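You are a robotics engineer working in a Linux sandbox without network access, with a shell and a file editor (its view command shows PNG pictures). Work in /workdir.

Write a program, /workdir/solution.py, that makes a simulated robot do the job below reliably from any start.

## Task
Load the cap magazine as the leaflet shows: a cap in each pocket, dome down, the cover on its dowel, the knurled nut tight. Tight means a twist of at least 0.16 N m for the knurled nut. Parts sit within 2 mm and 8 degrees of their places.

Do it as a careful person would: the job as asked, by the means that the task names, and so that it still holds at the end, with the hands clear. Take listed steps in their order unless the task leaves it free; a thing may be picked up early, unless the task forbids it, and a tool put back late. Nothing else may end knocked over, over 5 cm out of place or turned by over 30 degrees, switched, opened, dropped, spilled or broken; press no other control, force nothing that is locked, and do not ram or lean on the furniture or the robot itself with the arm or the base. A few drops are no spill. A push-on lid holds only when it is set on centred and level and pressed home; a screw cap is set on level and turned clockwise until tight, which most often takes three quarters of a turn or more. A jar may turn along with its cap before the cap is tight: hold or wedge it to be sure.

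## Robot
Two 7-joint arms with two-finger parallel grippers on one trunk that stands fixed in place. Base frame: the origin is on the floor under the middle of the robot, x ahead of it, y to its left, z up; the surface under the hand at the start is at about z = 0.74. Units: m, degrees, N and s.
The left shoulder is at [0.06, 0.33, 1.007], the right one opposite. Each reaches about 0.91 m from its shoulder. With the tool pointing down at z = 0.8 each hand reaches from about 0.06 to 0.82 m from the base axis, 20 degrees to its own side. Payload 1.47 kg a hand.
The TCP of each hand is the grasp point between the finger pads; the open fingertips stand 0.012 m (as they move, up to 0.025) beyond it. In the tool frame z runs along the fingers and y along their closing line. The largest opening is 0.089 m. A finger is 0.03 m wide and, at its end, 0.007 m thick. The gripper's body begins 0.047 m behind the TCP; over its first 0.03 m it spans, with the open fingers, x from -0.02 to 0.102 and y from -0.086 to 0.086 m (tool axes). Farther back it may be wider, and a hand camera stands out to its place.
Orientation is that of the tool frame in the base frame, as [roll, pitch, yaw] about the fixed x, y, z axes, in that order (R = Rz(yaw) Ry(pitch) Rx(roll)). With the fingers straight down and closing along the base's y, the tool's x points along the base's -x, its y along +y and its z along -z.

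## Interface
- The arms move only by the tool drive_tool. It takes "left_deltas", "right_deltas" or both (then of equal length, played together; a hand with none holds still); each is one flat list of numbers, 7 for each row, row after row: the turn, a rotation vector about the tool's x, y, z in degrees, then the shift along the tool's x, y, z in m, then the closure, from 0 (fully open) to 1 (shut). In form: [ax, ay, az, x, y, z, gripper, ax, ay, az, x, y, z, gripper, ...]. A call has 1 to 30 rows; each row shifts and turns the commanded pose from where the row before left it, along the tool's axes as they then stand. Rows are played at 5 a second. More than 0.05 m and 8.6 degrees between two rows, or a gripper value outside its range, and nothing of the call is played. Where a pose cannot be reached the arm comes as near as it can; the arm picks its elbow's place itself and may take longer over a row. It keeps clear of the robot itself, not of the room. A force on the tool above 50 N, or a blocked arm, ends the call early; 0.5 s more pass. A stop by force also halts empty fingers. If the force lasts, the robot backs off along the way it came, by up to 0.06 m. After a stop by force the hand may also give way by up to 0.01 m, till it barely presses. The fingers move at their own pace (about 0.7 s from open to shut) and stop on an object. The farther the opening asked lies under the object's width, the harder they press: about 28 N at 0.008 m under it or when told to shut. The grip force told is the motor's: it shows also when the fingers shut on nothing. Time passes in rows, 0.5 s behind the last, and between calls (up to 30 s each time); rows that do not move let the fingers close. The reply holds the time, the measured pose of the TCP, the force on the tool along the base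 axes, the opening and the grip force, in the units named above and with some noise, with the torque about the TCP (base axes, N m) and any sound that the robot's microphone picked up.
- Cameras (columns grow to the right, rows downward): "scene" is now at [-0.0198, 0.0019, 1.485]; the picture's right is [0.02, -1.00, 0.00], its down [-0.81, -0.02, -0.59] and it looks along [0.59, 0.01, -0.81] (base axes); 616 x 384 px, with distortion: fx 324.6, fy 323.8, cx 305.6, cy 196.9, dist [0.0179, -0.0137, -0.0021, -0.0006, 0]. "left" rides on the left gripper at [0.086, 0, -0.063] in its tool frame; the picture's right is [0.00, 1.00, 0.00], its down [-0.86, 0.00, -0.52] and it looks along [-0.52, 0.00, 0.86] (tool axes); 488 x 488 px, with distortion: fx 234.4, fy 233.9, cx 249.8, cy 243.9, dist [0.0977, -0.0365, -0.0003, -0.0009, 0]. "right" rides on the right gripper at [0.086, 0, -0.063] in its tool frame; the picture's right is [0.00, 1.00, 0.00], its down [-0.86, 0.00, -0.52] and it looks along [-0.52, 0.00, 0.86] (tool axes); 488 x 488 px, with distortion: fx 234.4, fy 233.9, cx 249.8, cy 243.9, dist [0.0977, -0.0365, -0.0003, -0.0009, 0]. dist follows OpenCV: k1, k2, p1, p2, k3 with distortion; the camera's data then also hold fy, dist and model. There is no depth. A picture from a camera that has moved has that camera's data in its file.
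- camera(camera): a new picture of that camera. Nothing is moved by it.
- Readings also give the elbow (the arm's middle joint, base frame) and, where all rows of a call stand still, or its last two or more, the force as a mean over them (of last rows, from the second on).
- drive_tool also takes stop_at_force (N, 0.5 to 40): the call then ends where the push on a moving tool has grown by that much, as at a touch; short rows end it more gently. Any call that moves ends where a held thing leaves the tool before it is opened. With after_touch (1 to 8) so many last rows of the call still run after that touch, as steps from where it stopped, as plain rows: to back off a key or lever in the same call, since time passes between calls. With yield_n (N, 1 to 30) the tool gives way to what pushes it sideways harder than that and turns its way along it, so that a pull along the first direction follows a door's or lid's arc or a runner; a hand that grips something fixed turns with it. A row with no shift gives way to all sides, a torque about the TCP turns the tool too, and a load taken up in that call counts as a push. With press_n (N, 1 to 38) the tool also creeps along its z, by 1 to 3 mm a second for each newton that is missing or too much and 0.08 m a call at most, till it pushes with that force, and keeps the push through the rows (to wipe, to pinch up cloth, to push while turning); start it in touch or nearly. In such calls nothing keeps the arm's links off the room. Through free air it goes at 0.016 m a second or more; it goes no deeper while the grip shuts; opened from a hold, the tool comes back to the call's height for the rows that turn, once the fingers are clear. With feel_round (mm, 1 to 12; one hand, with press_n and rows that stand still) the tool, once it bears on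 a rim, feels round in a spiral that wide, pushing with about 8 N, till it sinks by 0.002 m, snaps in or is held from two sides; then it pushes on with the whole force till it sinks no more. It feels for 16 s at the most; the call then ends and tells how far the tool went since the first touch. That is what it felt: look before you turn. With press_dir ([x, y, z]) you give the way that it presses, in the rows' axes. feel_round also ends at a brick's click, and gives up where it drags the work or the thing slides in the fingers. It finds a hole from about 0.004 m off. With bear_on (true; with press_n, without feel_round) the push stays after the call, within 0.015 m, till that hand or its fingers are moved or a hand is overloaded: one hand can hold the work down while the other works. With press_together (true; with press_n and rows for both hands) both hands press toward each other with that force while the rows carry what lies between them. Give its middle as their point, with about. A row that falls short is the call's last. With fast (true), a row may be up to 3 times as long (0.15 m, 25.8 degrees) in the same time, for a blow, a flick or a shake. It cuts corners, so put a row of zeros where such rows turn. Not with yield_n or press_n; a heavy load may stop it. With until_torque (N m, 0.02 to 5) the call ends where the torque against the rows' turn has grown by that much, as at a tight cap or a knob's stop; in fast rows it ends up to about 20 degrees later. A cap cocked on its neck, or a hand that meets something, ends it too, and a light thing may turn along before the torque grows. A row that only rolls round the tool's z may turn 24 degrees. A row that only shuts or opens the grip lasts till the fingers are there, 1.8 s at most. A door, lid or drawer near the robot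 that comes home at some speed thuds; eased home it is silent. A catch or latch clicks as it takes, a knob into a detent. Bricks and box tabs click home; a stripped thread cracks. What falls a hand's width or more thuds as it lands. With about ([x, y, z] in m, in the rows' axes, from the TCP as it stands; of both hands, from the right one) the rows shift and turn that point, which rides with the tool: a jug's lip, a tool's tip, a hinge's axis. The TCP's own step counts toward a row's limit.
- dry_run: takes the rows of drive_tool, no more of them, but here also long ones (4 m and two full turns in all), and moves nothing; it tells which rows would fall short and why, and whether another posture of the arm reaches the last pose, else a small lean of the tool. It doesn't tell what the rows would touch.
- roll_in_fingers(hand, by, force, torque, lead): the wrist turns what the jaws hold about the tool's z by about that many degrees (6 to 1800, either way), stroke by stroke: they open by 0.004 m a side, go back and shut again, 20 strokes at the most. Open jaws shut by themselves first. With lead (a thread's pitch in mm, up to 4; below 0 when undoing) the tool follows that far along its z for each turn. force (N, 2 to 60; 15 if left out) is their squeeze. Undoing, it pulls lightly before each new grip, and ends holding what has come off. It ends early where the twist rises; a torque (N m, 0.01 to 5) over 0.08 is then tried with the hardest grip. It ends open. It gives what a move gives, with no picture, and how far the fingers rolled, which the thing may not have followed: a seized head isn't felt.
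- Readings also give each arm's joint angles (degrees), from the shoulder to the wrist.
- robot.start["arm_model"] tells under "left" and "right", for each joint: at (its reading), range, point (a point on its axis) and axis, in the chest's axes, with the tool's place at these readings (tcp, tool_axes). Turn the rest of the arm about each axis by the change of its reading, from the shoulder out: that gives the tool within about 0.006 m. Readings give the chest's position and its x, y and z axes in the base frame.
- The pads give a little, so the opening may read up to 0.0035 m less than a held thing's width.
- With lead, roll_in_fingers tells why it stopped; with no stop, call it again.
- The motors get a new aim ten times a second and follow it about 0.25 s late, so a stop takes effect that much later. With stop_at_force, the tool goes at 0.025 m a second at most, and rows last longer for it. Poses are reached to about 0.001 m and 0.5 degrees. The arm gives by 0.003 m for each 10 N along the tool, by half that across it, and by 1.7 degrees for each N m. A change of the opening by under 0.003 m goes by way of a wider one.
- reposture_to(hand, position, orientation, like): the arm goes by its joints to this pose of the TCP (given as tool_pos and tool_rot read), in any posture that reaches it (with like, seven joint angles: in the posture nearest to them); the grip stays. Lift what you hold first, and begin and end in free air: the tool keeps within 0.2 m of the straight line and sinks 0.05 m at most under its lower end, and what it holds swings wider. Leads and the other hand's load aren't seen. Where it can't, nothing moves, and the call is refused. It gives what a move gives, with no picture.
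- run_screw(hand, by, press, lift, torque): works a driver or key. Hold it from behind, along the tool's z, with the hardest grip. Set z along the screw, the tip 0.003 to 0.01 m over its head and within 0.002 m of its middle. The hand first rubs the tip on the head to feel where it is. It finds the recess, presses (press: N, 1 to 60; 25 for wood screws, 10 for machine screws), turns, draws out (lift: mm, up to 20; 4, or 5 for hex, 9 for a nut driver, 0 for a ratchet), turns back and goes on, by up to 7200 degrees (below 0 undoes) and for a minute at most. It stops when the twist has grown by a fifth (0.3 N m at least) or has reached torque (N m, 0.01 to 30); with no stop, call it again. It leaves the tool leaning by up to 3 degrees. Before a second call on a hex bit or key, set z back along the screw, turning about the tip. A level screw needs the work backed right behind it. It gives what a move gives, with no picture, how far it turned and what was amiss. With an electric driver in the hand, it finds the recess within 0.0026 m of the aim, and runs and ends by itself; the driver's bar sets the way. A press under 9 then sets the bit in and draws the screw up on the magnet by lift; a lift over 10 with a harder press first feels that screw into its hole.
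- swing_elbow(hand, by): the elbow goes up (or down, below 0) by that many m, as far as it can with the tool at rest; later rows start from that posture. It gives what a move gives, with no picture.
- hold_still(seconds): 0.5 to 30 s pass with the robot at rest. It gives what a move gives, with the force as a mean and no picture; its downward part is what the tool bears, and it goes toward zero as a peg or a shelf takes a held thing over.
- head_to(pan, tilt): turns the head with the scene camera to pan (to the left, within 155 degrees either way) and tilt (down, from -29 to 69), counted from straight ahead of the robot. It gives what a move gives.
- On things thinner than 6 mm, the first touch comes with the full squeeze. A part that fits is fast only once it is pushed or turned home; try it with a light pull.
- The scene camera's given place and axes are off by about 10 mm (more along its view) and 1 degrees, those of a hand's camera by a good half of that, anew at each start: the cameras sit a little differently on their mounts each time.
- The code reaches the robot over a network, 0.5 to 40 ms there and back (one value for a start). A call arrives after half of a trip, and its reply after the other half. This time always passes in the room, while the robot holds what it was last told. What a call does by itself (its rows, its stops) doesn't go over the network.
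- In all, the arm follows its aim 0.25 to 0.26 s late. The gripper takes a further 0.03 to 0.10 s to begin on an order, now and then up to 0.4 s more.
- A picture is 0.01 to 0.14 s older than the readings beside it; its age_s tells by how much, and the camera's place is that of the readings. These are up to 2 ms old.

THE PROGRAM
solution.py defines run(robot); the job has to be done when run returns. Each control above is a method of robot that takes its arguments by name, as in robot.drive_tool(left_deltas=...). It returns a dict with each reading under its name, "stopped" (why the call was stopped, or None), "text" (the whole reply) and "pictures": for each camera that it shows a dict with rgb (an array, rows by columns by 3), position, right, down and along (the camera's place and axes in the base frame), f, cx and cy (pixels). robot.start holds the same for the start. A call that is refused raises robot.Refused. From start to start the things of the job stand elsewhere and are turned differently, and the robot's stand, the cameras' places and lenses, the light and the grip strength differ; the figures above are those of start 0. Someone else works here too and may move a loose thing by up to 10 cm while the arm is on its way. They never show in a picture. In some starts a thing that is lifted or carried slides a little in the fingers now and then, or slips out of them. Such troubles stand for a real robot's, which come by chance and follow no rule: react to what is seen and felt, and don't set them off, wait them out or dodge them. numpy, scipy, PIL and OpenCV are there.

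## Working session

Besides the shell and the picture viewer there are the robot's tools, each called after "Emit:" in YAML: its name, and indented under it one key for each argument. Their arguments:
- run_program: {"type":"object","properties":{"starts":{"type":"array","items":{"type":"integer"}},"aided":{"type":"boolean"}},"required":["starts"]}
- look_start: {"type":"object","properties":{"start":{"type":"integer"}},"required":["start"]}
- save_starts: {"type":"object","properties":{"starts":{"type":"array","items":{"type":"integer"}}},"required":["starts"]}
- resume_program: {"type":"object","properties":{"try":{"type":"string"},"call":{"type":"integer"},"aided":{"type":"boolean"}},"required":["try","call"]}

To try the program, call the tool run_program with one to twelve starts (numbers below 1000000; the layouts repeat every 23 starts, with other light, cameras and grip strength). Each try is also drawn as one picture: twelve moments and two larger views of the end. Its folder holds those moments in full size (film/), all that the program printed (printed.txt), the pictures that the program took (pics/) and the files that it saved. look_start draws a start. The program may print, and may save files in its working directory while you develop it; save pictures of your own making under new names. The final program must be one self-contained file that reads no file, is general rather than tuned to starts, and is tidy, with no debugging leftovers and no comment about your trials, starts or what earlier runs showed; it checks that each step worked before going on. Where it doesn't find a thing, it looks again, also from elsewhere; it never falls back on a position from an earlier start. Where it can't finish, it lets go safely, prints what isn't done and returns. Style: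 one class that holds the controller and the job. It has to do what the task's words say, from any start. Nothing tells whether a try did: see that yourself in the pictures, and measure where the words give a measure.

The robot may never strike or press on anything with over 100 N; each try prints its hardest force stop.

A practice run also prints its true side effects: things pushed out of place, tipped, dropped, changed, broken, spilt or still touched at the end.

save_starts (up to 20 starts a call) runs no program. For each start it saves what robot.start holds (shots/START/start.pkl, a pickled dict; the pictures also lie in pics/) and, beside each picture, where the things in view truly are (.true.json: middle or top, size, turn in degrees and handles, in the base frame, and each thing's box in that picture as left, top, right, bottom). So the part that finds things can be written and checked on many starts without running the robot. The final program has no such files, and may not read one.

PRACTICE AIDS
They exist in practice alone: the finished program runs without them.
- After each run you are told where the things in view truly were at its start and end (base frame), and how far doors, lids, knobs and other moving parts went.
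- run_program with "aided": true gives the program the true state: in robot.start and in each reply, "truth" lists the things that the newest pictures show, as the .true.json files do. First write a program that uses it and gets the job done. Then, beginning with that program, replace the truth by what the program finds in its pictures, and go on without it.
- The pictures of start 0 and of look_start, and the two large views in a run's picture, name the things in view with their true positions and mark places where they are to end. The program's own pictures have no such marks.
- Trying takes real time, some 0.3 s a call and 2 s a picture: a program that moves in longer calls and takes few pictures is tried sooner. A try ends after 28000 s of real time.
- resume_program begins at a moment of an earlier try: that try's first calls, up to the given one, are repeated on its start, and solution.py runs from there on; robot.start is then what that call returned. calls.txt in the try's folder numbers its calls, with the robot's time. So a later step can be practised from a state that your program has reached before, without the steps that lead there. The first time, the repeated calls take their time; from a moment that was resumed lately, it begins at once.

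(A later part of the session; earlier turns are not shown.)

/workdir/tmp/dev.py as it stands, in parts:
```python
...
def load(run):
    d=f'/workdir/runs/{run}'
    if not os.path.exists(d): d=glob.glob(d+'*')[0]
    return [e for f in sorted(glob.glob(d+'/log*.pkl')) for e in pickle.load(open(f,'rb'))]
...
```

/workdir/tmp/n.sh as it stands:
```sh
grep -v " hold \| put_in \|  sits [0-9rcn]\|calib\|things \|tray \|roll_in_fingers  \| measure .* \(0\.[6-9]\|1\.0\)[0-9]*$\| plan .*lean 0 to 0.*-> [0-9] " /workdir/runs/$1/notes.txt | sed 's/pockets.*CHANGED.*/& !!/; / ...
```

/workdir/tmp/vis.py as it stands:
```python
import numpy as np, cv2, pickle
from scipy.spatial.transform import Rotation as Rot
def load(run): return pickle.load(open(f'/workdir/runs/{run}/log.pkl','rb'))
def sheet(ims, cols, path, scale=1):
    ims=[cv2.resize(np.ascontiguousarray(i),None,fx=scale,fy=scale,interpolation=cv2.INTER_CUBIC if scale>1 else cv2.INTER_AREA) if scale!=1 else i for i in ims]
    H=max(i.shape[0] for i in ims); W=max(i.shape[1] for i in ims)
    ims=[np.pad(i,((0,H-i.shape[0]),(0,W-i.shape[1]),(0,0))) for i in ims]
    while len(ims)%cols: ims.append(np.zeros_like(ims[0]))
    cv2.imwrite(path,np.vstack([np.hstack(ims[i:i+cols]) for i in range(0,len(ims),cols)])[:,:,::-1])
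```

```bash
cd /workdir; cat src/4_plan.py
```

```text
    # ------------------------------------------------------------------ planning grips

    def pinch(self, thing, heading, tilt, end_tilt, floors, offset):
        """Finds where a part lies best between the fingers, at least offset off their middle, if they
        must stay above one floor as they grip it, and above another, counted from its lowest point,
        once the tool has gone over to end_tilt. Gives None where they would not get hold of it.
        span: the room that it takes between them before they square it; width: afterwards."""
        part, axes = PARTS[thing.kind], self.attitude(heading, tilt)
        axis = thing.pose[:3, 2] @ axes
        endwise = abs(axis[1]) > ENDWISE
        level, width = (part.band[1] / 2, part.band[1]) if endwise else (np.mean(part.band), part.width)
        middle = self.carry(thing.pose, [0, 0, level])
        outline = (self.outline(thing) - middle) @ axes
        depth = -(outline @ [np.sin(end_tilt), 0, -np.cos(end_tilt)]).min()
        aside, inside = np.mgrid[-0.022:0.0221:0.0005, -0.012:0.016:0.00025]
        along = np.linspace(-0.5, 0.5, 9)[:, None, None] * np.ptp(part.band)
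        overlap = np.minimum(0.5 * (FINGER_HALF - np.abs(aside + along * axis[0])), inside - along * axis[2])
        hold = np.clip(overlap, 0, 0.006).mean(0) * (aside * offset >= offset ** 2)
        for angle, room in ((tilt, middle[2] - floors[0]), (end_tilt, depth - floors[1])):
            hold *= FINGER_HALF * abs(np.sin(angle)) + aside * np.sin(angle) + inside * np.cos(angle) < room + 1e-5
        best = np.argmax(hold - 0.01 * np.abs(aside) - 0.001 * inside)
        if hold.flat[best] < 0.0006:
            return None
        low, high = (outline[:, 1].min(), outline[:, 1].max()) if part.round else (-width / 2, width / 2)
        return Record(heading=heading - self.lean_of(thing.pose)[1], tilt=tilt, end_tilt=end_tilt, level=level,
                      width=width, span=max(width, round(high - low, 3)), hold=hold.flat[best],
                      at=[aside.flat[best], -(low + high) / 2, self.tip_length(width) - inside.flat[best]])

    def grips(self, thing, leans, floor, cramped):
        """The grips from which a turn about the closing line leaves a part at one of the leans;
        for a cramped place also those that take it askew or with the edge of the fingers."""
        lean, toward = self.lean_of(thing.pose)
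        axis = thing.pose[:3, 2]
        floors = max(self.footing(thing), self.outline(thing)[:, 2].min()) + FINGER_GAP, floor
        for heading in toward + np.radians(np.arange(0, 360, 15)):
            ahead, across, upward = axis @ self.pose(turn=heading)[:3, :3]
            if 0.07 < abs(across) < 0.99 and not (cramped and PARTS[thing.kind].round):
                continue
            if abs(across) > ENDWISE:
                turns = [0.0] * (90 in leans)
            else:
                turns = self.wrap(np.arctan2(ahead, upward) - np.radians(leans))
            for turn, tilt, offset in product(turns, GRIP_TILTS, GRIP_OFFSETS if cramped else (0,)):
                if GRIP_TILTS[0] - 0.02 < tilt + turn < GRIP_TILTS[-1] + 0.02:
                    grip = self.pinch(thing, heading, tilt, tilt + turn, floors, offset)
                    if grip:
                        yield grip

    def grip_pose(self, thing, grip):
        axes = self.attitude(self.lean_of(thing.pose)[1] + grip.heading, grip.tilt)
        return self.pose(self.carry(thing.pose, [0, 0, grip.level]) - axes @ grip.at, axes=axes)

    def gripped(self, thing, grip, tool):
        """A part's pose in the tool frame, once the fingers have centred and squared it."""
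        in_tool = np.linalg.inv(tool) @ thing.pose
        axis = in_tool[:3, 2] * ([0, 1, 0] if abs(in_tool[1, 2]) > ENDWISE else [1, 0, 1])
        in_tool = self.aligned(in_tool, axis / np.linalg.norm(axis), grip.level)
        return self.shifted(in_tool, [0, -self.carry(in_tool, [0, 0, grip.level])[1], 0])

    def effort(self, hand, tool, opening, blocks, slack=0.0):
        """How awkward a pose is, with the way down to it from above; infinite if it cannot be had."""
        spare, bend, turn = self.posture(hand, tool)
        spare = min(spare, self.posture(hand, self.raised(tool, 0.05))[0])
        if spare < 0.012 or bend < np.radians(16) or abs(turn) > np.radians(160):
            return np.inf
        points = self.carry(tool, self.gripper_points(opening))
        room = self.clearance(blocks, points) + slack
        if room < 0.0008 or points[:, 2].min() < self.bench + 0.0005 \
                or np.abs(points[:, 1] - self.magazine[1, 3]).max() > 0.7:
            return np.inf
        return 0.006 / room + 0.03 / min(spare, 0.1) + 0.15 * turn ** 2

    def leads_on(self, thing, pose, blocks):
        """Whether a part left at that pose stands upright, or is easy to grip for the next quarter turn."""
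        if pose[2, 2] > 0.7:
            return True
        left = Record(number=thing.number, kind=thing.kind, pose=pose)
        grips = self.grips(left, (0,) if pose[2, 2] > -0.7 else (90, -90), FINGER_GAP, False)
        return any(self.effort(hand, self.grip_pose(left, grip), grip.span + 0.012, blocks) < 1.5
                   for grip, hand in product(grips, HANDS))

    def plan(self, thing, goals, leans, floor, cramped):
        """The easiest hand, grip and goal that take a part straight to one of the goals. Each time
        that there was none, the fingers may go a little nearer to what is in the way."""
        slack = 0.001 * min(3, sum(hand is None for hand, _ in thing.failures))
        blocks, options = self.obstacles(thing), []
        for grip, hand in product(self.grips(thing, leans, floor, cramped), HANDS):
            tool = self.grip_pose(thing, grip)
            cost, play = min((self.effort(hand, tool, grip.span + play, blocks, slack) + extra, play)
                             for play, extra in ((0.012, 0), (0.005, 4)))
            cost += 3 * abs(grip.tilt) + 0.001 / grip.hold + 600 * (grip.span - grip.width)
            cost += 0.4 * (hand in self.parked)
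            cost += 3 * sum(other == hand and np.abs(failed - tool)[:3, :3].max() < 0.3
                            for other, failed in thing.failures)
            options.append(Record(cost=cost, hand=hand, grip=grip, play=play, slack=slack, tool=tool))
        best, least, tried = None, np.inf, set()
        for option in sorted(options, key=lambda option: option.cost):
            hand, grip = option.hand, option.grip
            style = hand, grip.tilt, round(grip.end_tilt, 1), grip.width
            if option.cost + 0.6 >= least:
                break
            if style in tried and PARTS[thing.kind].round:
                continue
            tried.add(style)
            in_tool = self.gripped(thing, grip, option.tool)
            for goal in goals(hand, grip, in_tool):
                tool = goal.pose @ np.linalg.inv(in_tool)
                cost = option.cost + goal.cost + self.effort(hand, tool, grip.width + goal.play, blocks)
                if cost < least and self.leads_on(thing, goal.pose, blocks):
                    best, least, option.goal = option, cost, goal
        return best

    def seat_goals(self, places, hand, grip, in_tool):
        """The ways to put a held part into the magazine. entry: the height from which it is guided;
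        press: how much lower it is driven; enough: the height under which it is in."""
        def headed(pose, heading):
            tool = pose @ np.linalg.inv(in_tool)
            return pose @ self.pose(turn=heading - self.angles_of(tool)[0])

        for place in places:
            seat = self.seat(place)
            goal = partial(Record, place=place, cost=0, play=0.0045)
            if place in ('rotor', 'cover'):
                for turn in (0, np.pi) if place == 'rotor' else (0,):
                    yield goal(pose=seat @ self.pose(turn=turn), entry=SPINDLE_TOP - SEAT_HEIGHTS[place],
                               press=0.001, enough=0.002)
            elif place == 'nut':
                for roll in np.radians([0, -45, 45]) if abs(grip.end_tilt) < 0.01 else ():
                    pose = self.raised(self.magazine, SPINDLE_TOP - 0.002)
                    yield goal(pose=headed(pose, self.bearing(hand, seat[:3, 3]) + roll), entry=0.002,
                               press=0.002, enough=0.001)
            else:
                lowest = self.carry(np.linalg.inv(in_tool), self.gripper_points(grip.width))[:, 2].min()
                lift = max(0.0005, DISC_TOP + 0.002 - lowest)
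                for across in np.radians([90, -90, 80, -80, 100, -100]):
                    heading = self.turn_of(seat) + POCKET_ANGLES[place] + across
                    yield goal(pose=headed(self.raised(seat, lift), heading), entry=DISC_TOP - lift,
                               press=0.0, enough=0.006 - lift)

    def free_spots(self, thing):
        """Places on open bench to set a part down and take it anew."""
        radius = np.hypot(*self.part_points(thing.kind)[:, :2].T).max() + 0.035
        spots = np.mgrid[0.36:0.7:0.04, -0.44:0.45:0.04, self.bench:1:1].reshape(3, -1).T
        spots = spots[self.beside(self.obstacles(thing), spots).min(0) > radius]
        home = min(HANDS, key=lambda hand: self.distance(hand, self.magazine[:3, 3]))
        spots = [spot for spot in spots if thing.kind == 'cap' or self.distance(home, spot) < 0.62]
        return sorted(spots, key=lambda spot: np.linalg.norm(spot - thing.pose[:3, 3]))

    def bench_goals(self, thing, spots, hand, grip, in_tool):
        """The ways to set a held part down at one of the spots."""
        spots = [spot for spot in spots if 0.36 < self.distance(hand, spot) < (0.58 if thing.kind == 'cap' else 0.65)]
        for spot, roll in product(spots[:24], np.radians([0, -45, 45, -90, 90])):
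            axes = self.attitude(self.bearing(hand, spot) + roll, grip.end_tilt) @ in_tool[:3, :3]
            pose = self.pose(spot - [0, 0, (self.part_points(thing.kind) @ axes[2]).min()], axes=axes)
            yield Record(place='bench', pose=pose, play=0.012, cost=3 * np.linalg.norm(spot - thing.pose[:3, 3]))

    def choose(self, places):
        """A part for the places and its next move: into the magazine, or else to the open bench,
        stood upright if that can be done, or else a quarter turn nearer to that."""
        kind = self.kind_for(places[0])
        part = PARTS[kind]
        things = sorted((thing for thing in self.loose.values() if thing.kind == kind), key=lambda thing: (
            len(thing.failures) // 2, self.middle_of(thing)[2] < self.bench + DISH_FLOOR, thing.pose[2, 2] < 0.99))
        for thing in things:
            aside = partial(self.bench_goals, thing, self.free_spots(thing))
            ends = ((0,), (90, -90), (180,)) if part.round else ((0,),)
            stages = [(partial(self.seat_goals, places), (0,), part.floor, False)]
            stages += [(aside, leans, FINGER_GAP if part.round else part.floor, cramped)
                       for cramped, leans in product((False, True), ends)]
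            plans = []
            for plan in filter(None, (self.plan(thing, *stage) for stage in stages)):
                plans.append((plan.cost + len(plans), plan))
                if plan.cost < 10:
                    break
            if plans:
                return thing, min(plans, key=lambda ranked: ranked[0])[1]
        return things[0], None
```

```bash
cd /workdir; cat src/5_job.py
```

```text
    # ------------------------------------------------------------------ handling

    def holds(self):
        return self.held.grip.width - 0.0045 < self.opening(self.held.hand) < self.held.grip.span + 0.002

    def held_pose(self):
        return self.tool(self.held.hand) @ self.held.in_tool

    def tool_for(self, pose):
        return pose @ np.linalg.inv(self.held.in_tool)

    def on_thread(self, thing):
        x, y, z = self.carry(np.linalg.inv(self.magazine), thing.pose[:3, 3])
        return thing.kind == 'nut' and np.hypot(x, y) < 0.005 and z > SEAT_HEIGHTS['nut'] - 0.003

    def approach(self, thing, plan):
        """Looks at a part twice on the way down to it; tells whether it lies as planned."""
        hand, grip, planned, views = plan.hand, plan.grip, thing.pose.copy(), []
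        for opening, back, above in ((FULL_OPENING, 0.03, 0.03), (grip.span + plan.play, 0.0, 0.0)):
            self.set_fingers(hand, opening)
            tool = self.over(thing, grip, 0.016 + above)
            if not self.travel(hand, self.within_reach(hand, self.shifted(tool, -back * tool[:3, 2]), 0.008)):
                return False
            views.append(self.look(hand))
            if len(views) == 1:
                self.update(views[0], keep=thing)
            matched = self.measure(thing, views[-1:])
            change = np.linalg.inv(planned) @ thing.pose
            if matched < 0.45 - 0.04 * min(len(thing.failures), 4) or np.linalg.norm(change[:3, 3]) > 0.015:
                thing.pose, thing.doubt = planned, True
                return False
            if Rotation.from_matrix(change[:3, :3]).magnitude() > np.radians(10):
                return False
        first = thing.pose.copy()
        if self.measure(thing, views) < 0.45 or np.linalg.norm((thing.pose - first)[:3, 3]) > 0.001:
            thing.pose = first
        fingers = self.carry(self.grip_pose(thing, grip), self.gripper_points(grip.span + plan.play))
        return self.clearance(self.obstacles(thing), fingers) > -plan.slack

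    def over(self, thing, grip, gap):
        """The gripping pose, raised till the fingers end that far above the part."""
        tool = self.grip_pose(thing, grip)
        lowest = self.carry(tool, self.gripper_points(grip.width))[:, 2].min()
        return self.raised(tool, self.outline(thing)[:, 2].max() - lowest + gap)

    def pick(self, thing, plan):
        """Grips a part and lifts it; tells whether it was gripped."""
        hand, grip = plan.hand, plan.grip
        if not self.approach(thing, plan):
            return False
        tool, over = self.grip_pose(thing, grip), self.over(thing, grip, 0.004)
        self.settle(hand, over, 0.001)
        if self.move(hand, tool, step=0.005, stop_at_force=5):
            self.rise(hand, 0.001, 0.005)
        else:
            self.settle(hand, tool, 0.0008)
        if self.miss(hand, tool) < 0.003:
            self.set_fingers(hand, 0)
            self.held = Record(hand=hand, thing=thing, grip=grip, in_tool=self.gripped(thing, grip, self.tool(hand)))
            if self.holds() and (not self.on_thread(thing) or self.unscrew()):
                self.rise(hand, 0.032, 0.008, stop_at_force=25)
                return True
            self.held = None
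            self.set_fingers(hand, max(self.opening(hand) + 0.004, grip.span + plan.play))
        self.move(hand, self.raised(over, 0.01), step=0.007)
        thing.doubt = True
        return False

    def let_go(self, play):
        """Opens the fingers a little and draws them up off the part."""
        hand, thing = self.held.hand, self.held.thing
        thing.pose, thing.exact = self.held_pose(), True
        self.set_fingers(hand, max(self.held.grip.width, self.opening(hand)) + play)
        self.held = None
        self.rise(hand, 0.05 if thing.kind == 'rotor' else 0.035, 0.007)

    def bring(self, pose):
        """Carries the held part to a pose; tells whether it got there in the fingers."""
        return self.holds() and self.travel(self.held.hand, self.tool_for(pose)) and self.holds()

    def check_hold(self):
        """Measures how the part sits in the fingers now, as it may have slid or swung; tells
        whether it can be put in like that."""
        held, view = self.held, self.look(self.held.hand)
        part, start = PARTS[held.thing.kind], held.in_tool

        def in_tool(values):
            swung = self.swung(start @ self.pose(turn=values[4]), [0, values[3], 0], held.grip.level)
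            return self.shifted(swung, values[:3] @ view.tool[:3, :3])

        values, matched = self.fit(held.thing.kind, [view], lambda values: view.tool @ in_tool(values),
                                   [0.0006, 0.0006, 0.002, 0.03, 0.03], (9, 5, 3, 2))
        if matched > 0.4 and (not part.round or np.linalg.norm(values[:3]) > 0.0016 or abs(values[3]) > 0.08):
            held.in_tool = in_tool(values)
        if held.thing.kind == 'nut':
            return (np.abs(held.in_tool[0, 2:]) < [0.08, 0.002]).all()
        return part.round or matched > 0.3

    def put_in(self, goal):
        """Carries the held part over its goal and lowers it; tells whether it went all the way."""
        hand, entry = self.held.hand, self.raised(goal.pose, goal.entry + 0.003)
        if not (self.bring(self.raised(entry, 0.012)) and self.check_hold()):
            return False
        self.settle(hand, self.tool_for(entry))
        for attempt in range(3):
            if attempt:
                self.ask('drive_tool', **{hand + '_deltas': ([0.0] * 6 + [self.closure[hand]]) * 2},
                         press_n=8, feel_round=3, press_dir=(-self.tool(hand)[2, :3]).tolist())
            self.rise(hand, (goal.pose - self.held_pose())[2, 3] - goal.press, 0.003, stop_at_force=10)
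            if not self.holds():
                return False
            if (self.held_pose() - goal.pose)[2, 3] < goal.enough:
                return True
        self.move(hand, self.tool_for(entry), step=0.005, stop_at_force=25)
        return False

    def put_down(self, goal):
        """Sets the held part on the bench; tells whether it got there in the fingers."""
        hand, thing = self.held.hand, self.held.thing
        if not self.bring(self.raised(goal.pose, 0.012)):
            return False
        self.settle(hand, self.tool_for(self.raised(goal.pose, 0.007)))
        self.rise(hand, (goal.pose - self.held_pose())[2, 3] - 0.0005, 0.002, stop_at_force=3)
        if not self.holds():
            return False
        self.let_go(goal.play)
        thing.doubt = self.rest(thing) > 0.0025
        return True

    def put_aside(self):
        """Frees the hand: sets its part on open bench, or looks where it fell."""
        hand, thing, blocks = self.held.hand, self.held.thing, self.obstacles(self.held.thing)
        goals = self.bench_goals(thing, self.free_spots(thing), hand, self.held.grip, self.held.in_tool)
        goals = sorted(goals, key=lambda goal: goal.cost + self.effort(
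            hand, self.tool_for(goal.pose), self.held.grip.width + goal.play, blocks))
        if any(self.put_down(goal) for goal in goals[:3]):
            return
        if self.holds():
            self.rise(hand, self.bench - self.tool(hand)[2, 3], 0.005, stop_at_force=3)
            self.let_go(0.012)
            thing.doubt = True
            return
        self.held = None
        del self.loose[thing.number]
        for x, y, _ in (self.tool(hand)[:3, 3], thing.pose[:3, 3]):
            self.update(self.look_at(hand, [x, y, self.bench], 0.28))

    def roll(self, by, **options):
        hand = self.held.hand
        reply = self.ask('roll_in_fingers', hand=hand, by=by, lead=THREAD_PITCH * np.sign(by), **options)
        self.closure[hand] = float(np.clip(1 - self.opening(hand) / FULL_OPENING, 0, 1))
        return reply['stopped'] or ''

    def tighten(self):
        """Runs the nut down till it takes the torque, lets go and unwinds the wrist."""
        hand, stopped = self.held.hand, ''
        for _ in range(6):
            stopped = self.roll(1440, force=20, torque=NUT_TORQUE)
            if stopped or (self.held_pose() - self.seat('nut'))[2, 3] < -0.003:
                break
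        self.nut_tight = 'rose to the torque' in stopped
        self.let_go(0.009)
        step = self.pose(turn=np.radians(self.now[hand + '_joint angles'][6]) / 12)
        self.move(hand, *(self.tool(hand) @ np.linalg.matrix_power(step, count) for count in range(1, 7)))

    def unscrew(self):
        """Takes a nut that did not seat off the thread again; tells whether it is free and held."""
        self.nut_tight = False
        for _ in range(5):
            self.roll(-1440, force=40)
            if self.holds():
                self.set_fingers(self.held.hand, 0)
                return True
        return False

    # ------------------------------------------------------------------ the job

    def take_stock(self):
        for hand in HANDS:
            self.park(hand)
        self.find_magazine()
        self.magazine = self.calibrate('right')
        views = self.survey('right')
        self.arm_offset['left'] = (self.magazine - self.calibrate('left'))[:3, 3]
        views += self.survey('left')
        self.spot_furniture(views)
        for view in views:
            for number in self.update(view):
                if self.loose[number].kind == 'rotor':
                    self.measure(self.loose[number], [view])
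        self.stock_taken = True

    def transfer(self, thing, plan):
        """Takes a part to the goal of a plan; tells whether it is there."""
        if not self.pick(thing, plan):
            return False
        if plan.goal.place == 'bench':
            return self.put_down(plan.goal)
        if not self.put_in(plan.goal):
            return False
        if thing.kind == 'nut':
            self.tighten()
        else:
            self.let_go(plan.goal.play)
        thing.doubt = not self.sits(plan.goal.place, [self.look(plan.hand)])
        if not thing.doubt:
            self.take_as_seated(plan.goal.place)
            del self.loose[thing.number]
        return not thing.doubt

    def load(self, places):
        """Moves a part into one of the places, or to where it can be gripped better."""
        thing, plan = self.choose(places)
        if plan is None:
            thing.doubt = True
            thing.failures.append((None, np.eye(4)))
        elif not self.transfer(thing, plan):
            thing.failures.append((plan.hand, plan.tool))
            self.pockets_checked = False
        elif thing.kind == 'cap' and not self.open_places('cap'):
            self.pockets_checked = False
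        if len(thing.failures) > 12:
            raise RuntimeError('the %s could not be put in' % thing.kind)

    def missing(self):
        """The open places of the leaflet's first unfinished step."""
        steps = ([place for place in step if place not in self.seated] for step in STEPS)
        return next(filter(None, steps), [])

    def advance(self):
        """Does the next thing that the job needs."""
        places, kinds = self.missing(), [thing.kind for thing in self.loose.values()]
        doubtful = [thing for thing in self.loose.values() if thing.doubt and self.open_places(thing.kind)]
        if self.held:
            self.put_aside()
        elif doubtful:
            self.inspect(doubtful[0])
        elif 'rotor' in self.seated and 'cover' not in self.seated and not self.pockets_checked:
            self.check_pockets()
        elif self.kind_for(places[0]) not in kinds:
            self.search(self.kind_for(places[0]))
        else:
            self.load(places)

    def work(self):
        self.take_stock()
        for _ in range(120):
            if not self.missing():
                return
            self.advance()
        raise RuntimeError('too many tries went wrong')

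    def withdraw(self):
        if self.held:
            self.put_aside()
        for hand in HANDS:
            self.park(hand)

    def run(self):
        trouble = None
        for stage in (self.work, self.withdraw):
            try:
                stage()
            except (RuntimeError, self.robot.Refused) as error:
                trouble = trouble or error
        undone = [self.kind_for(place) for step in STEPS for place in step if place not in self.seated]
        if undone:
            print('Not done (%s): %s' % (trouble, ', '.join('%d %s' % (undone.count(kind), kind)
                                                            for kind in PARTS if kind in undone)))


def run(robot):
    MagazineLoader(robot).run()
```

```bash
cd /workdir; cat tail.py; cat tmp/dev.py; cat tmp/v1.py; sh tmp/n.sh 021_start21 200 | head -150
```

```text
# ---- development logging
import pickle, time, traceback
np.set_printoptions(suppress=True, precision=3, linewidth=200)
DROPS = {}      # development: how many carries of each kind are let fall on purpose
SEED = 0
DROP_RANGE = (0.0, 0.13)


def brief(thing):
    lean, toward = MagazineLoader.lean_of(thing.pose)
    mid = MagazineLoader.carry(thing.pose, [0, 0, PARTS[thing.kind].middle])
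    return '%s#%d(%.1f %.1f %.1f lean %.0f to %.0f turn %.0f%s)' % (thing.kind, thing.number, *mid * 1000, np.degrees(lean), np.degrees(toward), np.degrees(MagazineLoader.turn_of(thing.pose)), ' ?' * bool(thing.doubt))


class Dev(MagazineLoader):
    def __init__(self, robot):
        super().__init__(robot)
        self.log, self.calls, self.t0, self.lines, self.lastfit, self.carries = [], 0, time.time(), [], None, 0

    def ask(self, control, **arguments):
        reply = super().ask(control, **arguments)
        self.calls += 1
        odd = {k: v for k, v in reply.items() if not k.startswith(('left', 'right', 'chest', 'head', 'text', 'truth', 'clock', 'pictures', 'stopped', 'taken'))}
        if odd or reply.get('stopped'):
            self.note('reply', control, (reply.get('stopped') or '')[:110], odd, arguments.get('stop_at_force', ''))
        return reply

    def note(self, *a):
        self.lines.append(' '.join(str(x) for x in (self.calls, len(self.log), self.now['clock'], *a)))

    def look(self, camera):
        view = super().look(camera)
        stack = [f.name for f in traceback.extract_stack()[-9:-1]]
        stack = [n for k, n in enumerate(stack) if n not in stack[k + 1:]][-3:]
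        state = {k: v for k, v in self.__dict__.items() if k not in ('robot', 'log', 'lines')}
        state['now'] = {k: v for k, v in self.now.items() if k not in ('pictures', 'arm_model', 'text')}
        self.log.append(dict(cam=camera, stack=stack, pic=self.now['pictures'][camera], state=pickle.dumps(state)))
        return view

    def fit(self, *a, **k):
        self.lastfit = super().fit(*a, **k)
        return self.lastfit

    def fitted(self):
        return self.lastfit[0] * 1000, round(self.lastfit[1], 2)

    def calibrate(self, hand):
        pose = super().calibrate(hand)
        self.note('calib', hand, pose[:3, 3] * 1000, np.degrees(self.turn_of(pose)).round(2), self.mount_error[hand] * 1000, round(self.lastfit[1], 2))
        return pose

    def take_stock(self):
        super().take_stock()
        self.note('tray', self.tray and (self.tray.pose[:2, 3], self.tray.half), 'leaflet', self.leaflet and (self.leaflet.pose[:2, 3], np.degrees(self.turn_of(self.leaflet.pose)).round(), round(self.leaflet.half, 3)))
        self.note('things', len(self.loose), [(t.kind, *t.pose[:2, 3].round(3).tolist()) for t in self.loose.values()])

    def update(self, view, keep=None):
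        before = dict(self.loose)
        shown = super().update(view, keep)
        if self.stock_taken and set(before) != set(self.loose):
            self.note('update new', [brief(t) for n, t in self.loose.items() if n not in before], 'gone', [brief(t) for n, t in before.items() if n not in self.loose])
        return shown

    def measure(self, thing, views):
        m = super().measure(thing, views)
        if m < 0.55 or thing.pose[2, 2] < 0.99: self.note('measure', len(views), brief(thing), round(m, 2))
        return m

    def orient(self, thing, views):
        m = super().orient(thing, views)
        self.note('orient', brief(thing), round(m, 2))
        return m

    def choose(self, places):
        t = time.process_time()
        thing, plan = super().choose(places)
        if plan: self.note('plan', brief(thing), plan.hand, np.degrees([self.angles_of(plan.tool)[0], plan.grip.tilt, plan.grip.end_tilt]).round(), 'at', np.array(plan.grip.at) * 1000, 'span', plan.grip.span, 'play', plan.play, '->', plan.goal.place, plan.goal.pose[:2, 3], 'cost %.1f cpu %.1f' % (plan.cost, time.process_time() - t))
        else: self.note('NO PLAN', brief(thing))
        return thing, plan

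    def pick(self, thing, plan):
        ok = super().pick(thing, plan)
        if not ok: self.note('PICK FAILED', brief(thing), self.opening(plan.hand))
        return ok

    def check_hold(self):
        before = self.held.in_tool
        ok = super().check_hold()
        self.note('hold' if ok else 'BAD HOLD', self.held.thing.kind, *self.fitted(), 'adopted' * (self.held.in_tool is not before))
        return ok

    def put_in(self, goal):
        self.carries += 1
        kind = self.held.thing.kind
        if not hasattr(self, 'rng'): self.rng, self.drops = np.random.default_rng(SEED + int(self.magazine[1, 3] * 1e7) % 100000), dict(DROPS)
        if self.drops.get(kind) and self.holds() and self.rng.random() < (0.6 if kind == 'cap' else 1):
            self.drops[kind] -= 1
            hand, start = self.held.hand, self.held_pose()
            if kind == 'cap':
                r, a = self.rng.uniform(0.02, 0.10), self.rng.uniform(0, 6.28)
                at = self.carry(self.magazine, [r * np.cos(a), r * np.sin(a), 0.075])
            else:
                way = start[:3, 3] - self.magazine[:3, 3]
                at = self.magazine[:3, 3] + way / np.linalg.norm(way) * self.rng.uniform(*DROP_RANGE)
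                at[2] = self.bench + 0.06
            tool = self.tool_for(self.pose(at, axes=goal.pose[:3, :3]))
            points = np.vstack([self.gripper_points(0.03), self.carry(self.held.in_tool, self.part_points(kind))])
            self.travel(hand, self.within_reach(hand, self.clear_above(tool, points, self.obstacles(self.held.thing))))
            self.note('DROPPED ON PURPOSE', kind, (self.held_pose() - self.magazine)[:3, 3] * 1000)
            self.set_fingers(hand, self.held.grip.width + 0.012)
            self.set_fingers(hand, 0)
        ok = super().put_in(goal)
        self.note('put_in' if ok else 'PUT FAILED', goal.place, (self.held_pose() - goal.pose)[:3, 3] * 1000, self.opening(self.held.hand))
        return ok

    def put_down(self, goal):
        thing = self.held.thing
        if not self.holds(): return False
        ok = super().put_down(goal)
        self.note('put_down' if ok else 'PUT DOWN FAILED', brief(thing))
        return ok

    def sits(self, place, views):
        ok = super().sits(place, views)
        caller = traceback.extract_stack()[-2].name
        if caller == 'check_pockets':
            self.pocket_notes.append('%s:%s%s z%.1f m%.2f' % (place, '+' if ok else '-', '' if ok == (place in self.seated) else 'CHANGED', self.lastfit[0][2] * 1000, self.lastfit[1]))
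        else:
            self.note('CLAIMED' * bool(ok and caller == 'inspect'), 'sits' if ok else 'NOT SEATED', place, *self.fitted())
        return ok

    def check_pockets(self):
        self.pocket_notes = []
        super().check_pockets()
        self.note('pockets', ' | '.join(self.pocket_notes))

    def search(self, kind):
        self.note('SEARCH', kind)
        super().search(kind)


def run(robot):
    job = Dev(robot)
    try:
        job.run()
    except BaseException:
        job.lines.append(traceback.format_exc())
        print(traceback.format_exc()[-600:])
    for k in range(0, len(job.log), 40): pickle.dump(job.log[k:k + 40], open('log%d.pkl' % (k // 40), 'wb'))
    open('notes.txt', 'w').write('\n'.join(job.lines) + '\n')
    print('real', round(time.time() - job.t0), 'pics', len(job.log))
import sys, pickle, types, os
sys.path.insert(0,'/workdir'); sys.path.insert(0,'/workdir/tmp')
import numpy as np, cv2, glob
import core
from core import Record, PARTS
from vis import sheet
np.set_printoptions(suppress=True, precision=3, linewidth=200)
def load(run):
    d=f'/workdir/runs/{run}'
    if not os.path.exists(d): d=glob.glob(d+'*')[0]
    return [e for f in sorted(glob.glob(d+'/log*.pkl')) for e in pickle.load(open(f,'rb'))]
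def runs(*pre):
    return [os.path.basename(d) for p in pre for d in sorted(glob.glob(f'/workdir/runs/{p}*')) if glob.glob(d+'/log*.pkl')]
class Fake:
    start={}
    def camera(s,camera): return {'pictures':{camera:s.pic}}
def restore(j,blob,cam):
    st=pickle.loads(blob)
    if 'things' in st:      # old layout
        m=st.pop('magazine'); j.magazine=m.get(cam,None) if m else None
        if j.magazine is None and m: j.magazine=m['right']
        things=st.pop('things'); held=st.pop('held'); filled=st.pop('filled'); rotor=st.pop('rotor'); cov=st.pop('covered')
        j.loose={}; j.seated={}
        for n,t in enumerate(things): j.loose[n+1]=Record(number=n+1,kind=t.kind,pose=t.pose,doubt=False,failures=[])
        j.numbered=50; j.stock_taken=bool(things)
        for k,p in enumerate(list(filled)+['rotor']*(rotor is not None)+['cover']*cov): j.seated[p]=Record(number=20+k,kind=j.kind_for(p),pose=j.seat(p),doubt=False,failures=[])
        if st['leaflet'] is not None: st['leaflet'].pose[2,3]=j.bench
        for h,hd in held.items(): j.held=Record(hand=h,thing=Record(number=0,kind=hd.thing.kind,pose=hd.thing.pose),in_tool=hd.in_tool,grip=Record(level=np.mean(PARTS[hd.thing.kind].band),width=PARTS[hd.thing.kind].width))
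    j.__dict__.update(st)
    for t in j.loose.values():
        if not hasattr(t,'exact'): t.exact=False
def at(L,i,state=None,cls=None):
    """job in the state at picture `state` (default i), and the view of picture i"""
    f=Fake(); j=(cls or core.MagazineLoader)(f); restore(j,L[i]['state'],L[i]['cam']); f.pic=L[i]['pic']
    v=j.look(L[i]['cam'])
    if state is not None: restore(j,L[state]['state'],L[i]['cam'])
    return j,v
def brief(thing):
    M=core.MagazineLoader
    lean, toward = M.lean_of(thing.pose); mid = M.carry(thing.pose, [0, 0, PARTS[thing.kind].middle])
    return '%s#%d(%.1f %.1f %.1f lean %.0f to %.0f turn %.0f%s)' % (thing.kind, thing.number, *mid * 1000, np.degrees(lean), np.degrees(toward), np.degrees(M.turn_of(thing.pose)), ' ?' * bool(thing.doubt))
def overlay(j,v,items,k=3,box=None,pad=25,whole=False,size=None):
    im=cv2.resize(v.rgb,None,fx=k,fy=k,interpolation=cv2.INTER_CUBIC); allp=[]
    for kind,pose in items:
        p,n,_=j.edges_of(kind,v,pose,whole); uv=j.project(v,j.carry(pose,p)) if len(p) else np.zeros((0,2)); allp.append(j.project(v,j.carry(pose,j.part_points(kind))))
        for u in uv: cv2.circle(im,tuple(np.round((u+.5)*k-.5).astype(int)),1,(0,255,0),-1)
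    if box is None:
        uv=np.vstack(allp); c=(uv.min(0)+uv.max(0))/2; h=np.ptp(uv,axis=0).max()/2+pad; box=np.clip([*(c-h),*(c+h)],0,488).astype(int)
    im=im[box[1]*k:box[3]*k,box[0]*k:box[2]*k]
    return cv2.resize(im,(size,size),interpolation=cv2.INTER_AREA) if size and im.size else im
from dev import *
L=load(sys.argv[1]); idx=[int(a) for a in sys.argv[2:]]
ims=[]
for i in idx:
    im=L[i]['pic']['rgb'].copy(); cv2.putText(im,str(i)+' '+L[i]['stack'][-1],(5,20),0,0.6,(255,0,0),2); ims.append(cv2.resize(im,(488,488)))
sheet(ims,min(4,len(ims)),'/workdir/tmp/o.png',1)
51 23 88.9 plan rotor#9(481.7 191.8 751.8 lean 0 to 0 turn 15) left [-15.   0.   0.] span 0.028 play 0.012 -> rotor [ 0.574 -0.1  ] cost 0.9 cpu 0.4
249 55 323.1 SEARCH cap
```

```bash
cd /workdir; grep -v " hold \| put_in " runs/021_start21/notes.txt | cut -c1-420 | head -60; cd tmp; python -c "
from dev import *
L=load('021_start21')
for i,e in enumerate(L): print(i,e['cam'],e['stack'],end=' | ')
"
```

```text
21 9 37.3 calib right [574.295 -99.996 739.836] 0.01 [ -5.572  -1.874 -11.342 -12.454   3.837  -1.62 ] 0.99
45 20 79.5 calib left [574.174 -99.248 741.114] 0.15 [-3.599  0.887 -0.519 12.901 -1.349 -8.855] 0.97
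51 23 88.9 tray (array([ 0.559, -0.33 ]), array([0.087, 0.045])) leaflet (array([ 0.734, -0.045]), np.float64(3.0), np.float64(0.225))
51 23 88.9 things 10 [('cap', 0.7, -0.217), ('cap', 0.695, -0.325), ('cap', 0.613, -0.211), ('cap', 0.454, 0.096), ('cap', 0.44, -0.225), ('nut', 0.453, -0.1), ('cap', 0.756, -0.428), ('cap', 0.58, -0.491), ('rotor', 0.482, 0.192), ('cover', 0.684, 0.353)]
51 23 88.9 plan rotor#9(481.7 191.8 751.8 lean 0 to 0 turn 15) left [-15.   0.   0.] at [ 0.    -0.    19.772] span 0.028 play 0.012 -> rotor [ 0.574 -0.1  ] cost 0.9 cpu 0.4
73 27 121.1  sits rotor [ 0.55  -0.186  0.429 -5.29 ] 0.92
73 27 121.1 plan cap#1(699.6 -217.3 751.8 lean 0 to 0 turn 0) right [90.  0.  0.] at [ 0.    -0.    23.241] span 0.016 play 0.012 -> 6 [ 0.589 -0.136] cost 2.2 cpu 0.5
97 31 153.8  sits 6 [-0.22   0.438  0.329 -0.003] 0.95
97 31 153.8 plan cap#2(695.3 -324.6 751.8 lean 0 to 0 turn 0) right [0. 0. 0.] at [ 0.    -0.    23.241] span 0.016 play 0.012 -> 7 [ 0.611 -0.115] cost 1.0 cpu 0.4
121 35 179.7  sits 7 [ 0.212 -0.192  0.875 -0.003] 1.0
121 35 179.7 plan cap#3(613.5 -210.7 751.8 lean 0 to 0 turn 0) right [90.  0.  0.] at [ 0.    -0.    23.241] span 0.016 play 0.012 -> 1 [ 0.589 -0.064] cost 1.6 cpu 0.5
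148 39 208.6  sits 1 [-0.066  0.004  0.84  -0.001] 0.88
148 39 208.6 plan cap#4(453.7 95.8 751.8 lean 0 to 0 turn 0) right [45.  0.  0.] at [ 0.     0.    23.241] span 0.016 play 0.012 -> 0 [ 0.611 -0.085] cost 1.0 cpu 0.4
174 43 236.7  sits 0 [-0.168 -0.089  0.49  -0.001] 0.71
174 43 236.7 plan cap#5(438.6 -223.7 751.8 lean 0 to 0 turn 0) right [15.  0.  0.] at [ 0.    -0.    23.241] span 0.016 play 0.012 -> 2 [ 0.559 -0.064] cost 1.0 cpu 0.5
199 47 263.3  sits 2 [ 0.393 -0.275 -0.238 -0.004] 0.98
199 47 263.3 plan cap#7(754.0 -427.8 751.8 lean 0 to 0 turn 0) right [-15.  12.  12.] at [-4.5   -0.    25.491] span 0.016 play 0.012 -> 3 [ 0.538 -0.085] cost 1.9 cpu 0.4
223 51 292.7  sits 3 [ 0.446 -0.105 -0.246 -0.006] 0.95
223 51 292.7 plan cap#8(579.9 -491.0 751.8 lean 0 to 0 turn 0) right [-15.   0.   0.] at [ 0.    -0.    23.241] span 0.016 play 0.012 -> 5 [ 0.559 -0.136] cost 1.0 cpu 0.3
249 55 323.1  sits 5 [-0.048  0.505  0.418 -0.001] 0.86
249 55 323.1 SEARCH cap
0 scene ['work', 'take_stock', 'find_magazine'] | 1 right ['take_stock', 'calibrate', 'look_at'] | 2 right ['take_stock', 'calibrate', 'look_at'] | 3 right ['take_stock', 'calibrate', 'look_at'] | 4 right ['take_stock', 'calibrate', 'look_at'] | 5 right ['take_stock', 'calibrate', 'look_at'] | 6 right ['take_stock', 'calibrate', 'look_at'] | 7 right ['take_stock', 'calibrate', 'look_at'] | 8 right ['take_stock', 'calibrate', 'look_at'] | 9 right ['take_stock', 'survey', 'look_at'] | 10 right ['take_stock', 'survey', 'look_at'] | 11 right ['take_stock', 'survey', 'look_at'] | 12 left ['take_stock', 'calibrate', 'look_at'] | 13 left ['take_stock', 'calibrate', 'look_at'] | 14 left ['take_stock', 'calibrate', 'look_at'] | 15 left ['take_stock', 'calibrate', 'look_at'] | 16 left ['take_stock', 'calibrate', 'look_at']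 | 17 left ['take_stock', 'calibrate', 'look_at'] | 18 left ['take_stock', 'calibrate', 'look_at'] | 19 left ['take_stock', 'calibrate', 'look_at'] | 20 left ['take_stock', 'survey', 'look_at'] | 21 left ['take_stock', 'survey', 'look_at'] | 22 left ['take_stock', 'survey', 'look_at'] | 23 left ['transfer', 'pick', 'approach'] | 24 left ['transfer', 'pick', 'approach'] | 25 left ['transfer', 'put_in', 'check_hold'] | 26 left ['advance', 'load', 'transfer'] | 27 right ['transfer', 'pick', 'approach'] | 28 right ['transfer', 'pick', 'approach'] | 29 right ['transfer', 'put_in', 'check_hold'] | 30 right ['advance', 'load', 'transfer'] | 31 right ['transfer', 'pick', 'approach'] | 32 right ['transfer', 'pick', 'approach'] | 33 right ['transfer', 'put_in', 'check_hold'] | 34 right ['advance', 'load', 'transfer'] | 35 right ['transfer', 'pick', 'approach'] | 36 right ['transfer', 'pick', 'approach'] | 37 right ['transfer', 'put_in', 'check_hold'] | 38 right ['advance', 'load', 'transfer'] | 39 right ['transfer', 'pick', 'approach'] | 40 right ['transfer', 'pick', 'approach'] | 41 right ['transfer', 'put_in', 'check_hold'] | 42 right ['advance', 'load', 'transfer'] | 43 right ['transfer', 'pick', 'approach'] | 44 right ['transfer', 'pick', 'approach'] | 45 right ['transfer', 'put_in', 'check_hold'] | 46 right ['advance', 'load', 'transfer'] | 47 right ['transfer', 'pick', 'approach'] | 48 right ['transfer', 'pick', 'approach'] | 49 right ['transfer', 'put_in', 'check_hold'] | 50 right ['advance', 'load', 'transfer'] | 51 right ['transfer', 'pick', 'approach'] | 52 right ['transfer', 'pick', 'approach'] | 53 right ['transfer', 'put_in', 'check_hold'] | 54 right ['advance', 'load', 'transfer'] | 55 left ['search', 'survey', 'look_at'] | 56 left ['search', 'survey', 'look_at'] | 57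 left ['search', 'survey', 'look_at'] | 58 right ['search', 'survey', 'look_at'] | 59 right ['search', 'survey', 'look_at'] | 60 right ['search', 'survey', 'look_at'] | 61 left ['search', 'survey', 'look_at'] | 62 left ['search', 'survey', 'look_at'] | 63 left ['search', 'survey', 'look_at'] | 64 left ['search', 'survey', 'look_at'] | 65 right ['search', 'survey', 'look_at'] | 66 right ['search', 'survey', 'look_at'] | 67 right ['search', 'survey', 'look_at'] | 68 right ['search', 'survey', 'look_at'] | 
```

```bash
cd /workdir/tmp; python v1.py 021_start21 0 9 10 11 21 20 65 66; cp o.png o1.png; python l1.py 021_start21 23; cat l1.py
```

```text
32 [ 0.031 -0.279  0.126]
28 [-0.039 -0.084  0.128]
29 [-0.066 -0.056  0.161]
37 [-0.06  -0.035  0.164]
36 [-0.125 -0.073  0.127]
33 [-0.077  0.007  0.164]
38 [-0.062 -0.032  0.172]
41 [-0.086 -0.109  0.165]
30 [-0.07  -0.056  0.173]
34 [-0.076  0.007  0.172]
53 [-0.097 -0.105  0.164]
31 [ 0.033 -0.283  0.188]
42 [-0.083 -0.11   0.172]
27 [-0.04  -0.084  0.187]
45 [-0.101  0.033  0.165]
54 [-0.097 -0.104  0.173]
46 [-0.099  0.034  0.173]
24 [-0.157  0.223  0.136]
26 [-0.09  -0.094  0.191]
35 [-0.125 -0.072  0.187]
25 [-0.092 -0.091  0.211]
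49 [-0.157  0.026  0.184]
40 [-0.207  0.213  0.127]
from dev import *
run=sys.argv[1]; L=load(run); j,_=at(L,30); c=[]
for i in range(24,len(L)):
    if L[i]['cam']=='scene': continue
    pos=np.array(L[i]['pic']['position']); b,a,h=j.carry(np.linalg.inv(j.leaflet.pose),pos)
    if abs(a)<.3: c.append((np.hypot(b,h),i,b,a,h))
c.sort(); ims=[]
for d,i,b,a,h in c[:int(sys.argv[2])]:
    k,v=at(L,i); im=cv2.resize(v.rgb,None,fx=2,fy=2,interpolation=cv2.INTER_CUBIC); print(i,np.round([b,a,h],3))
    for (x,z),col in (((0,0),(255,0,0)),((0.01,0),(0,255,0)),((0.02,0),(0,0,255))):
        p=k.carry(j.leaflet.pose,[[x,y,z] for y in np.arange(-.21,.211,.01)])
        for u in k.project(v,p): cv2.circle(im,tuple(np.round(u*2+.5).astype(int)),2,col,-1)
    ims.append(im)
sheet(ims,2,'/workdir/tmp/o.png',0.9)
```

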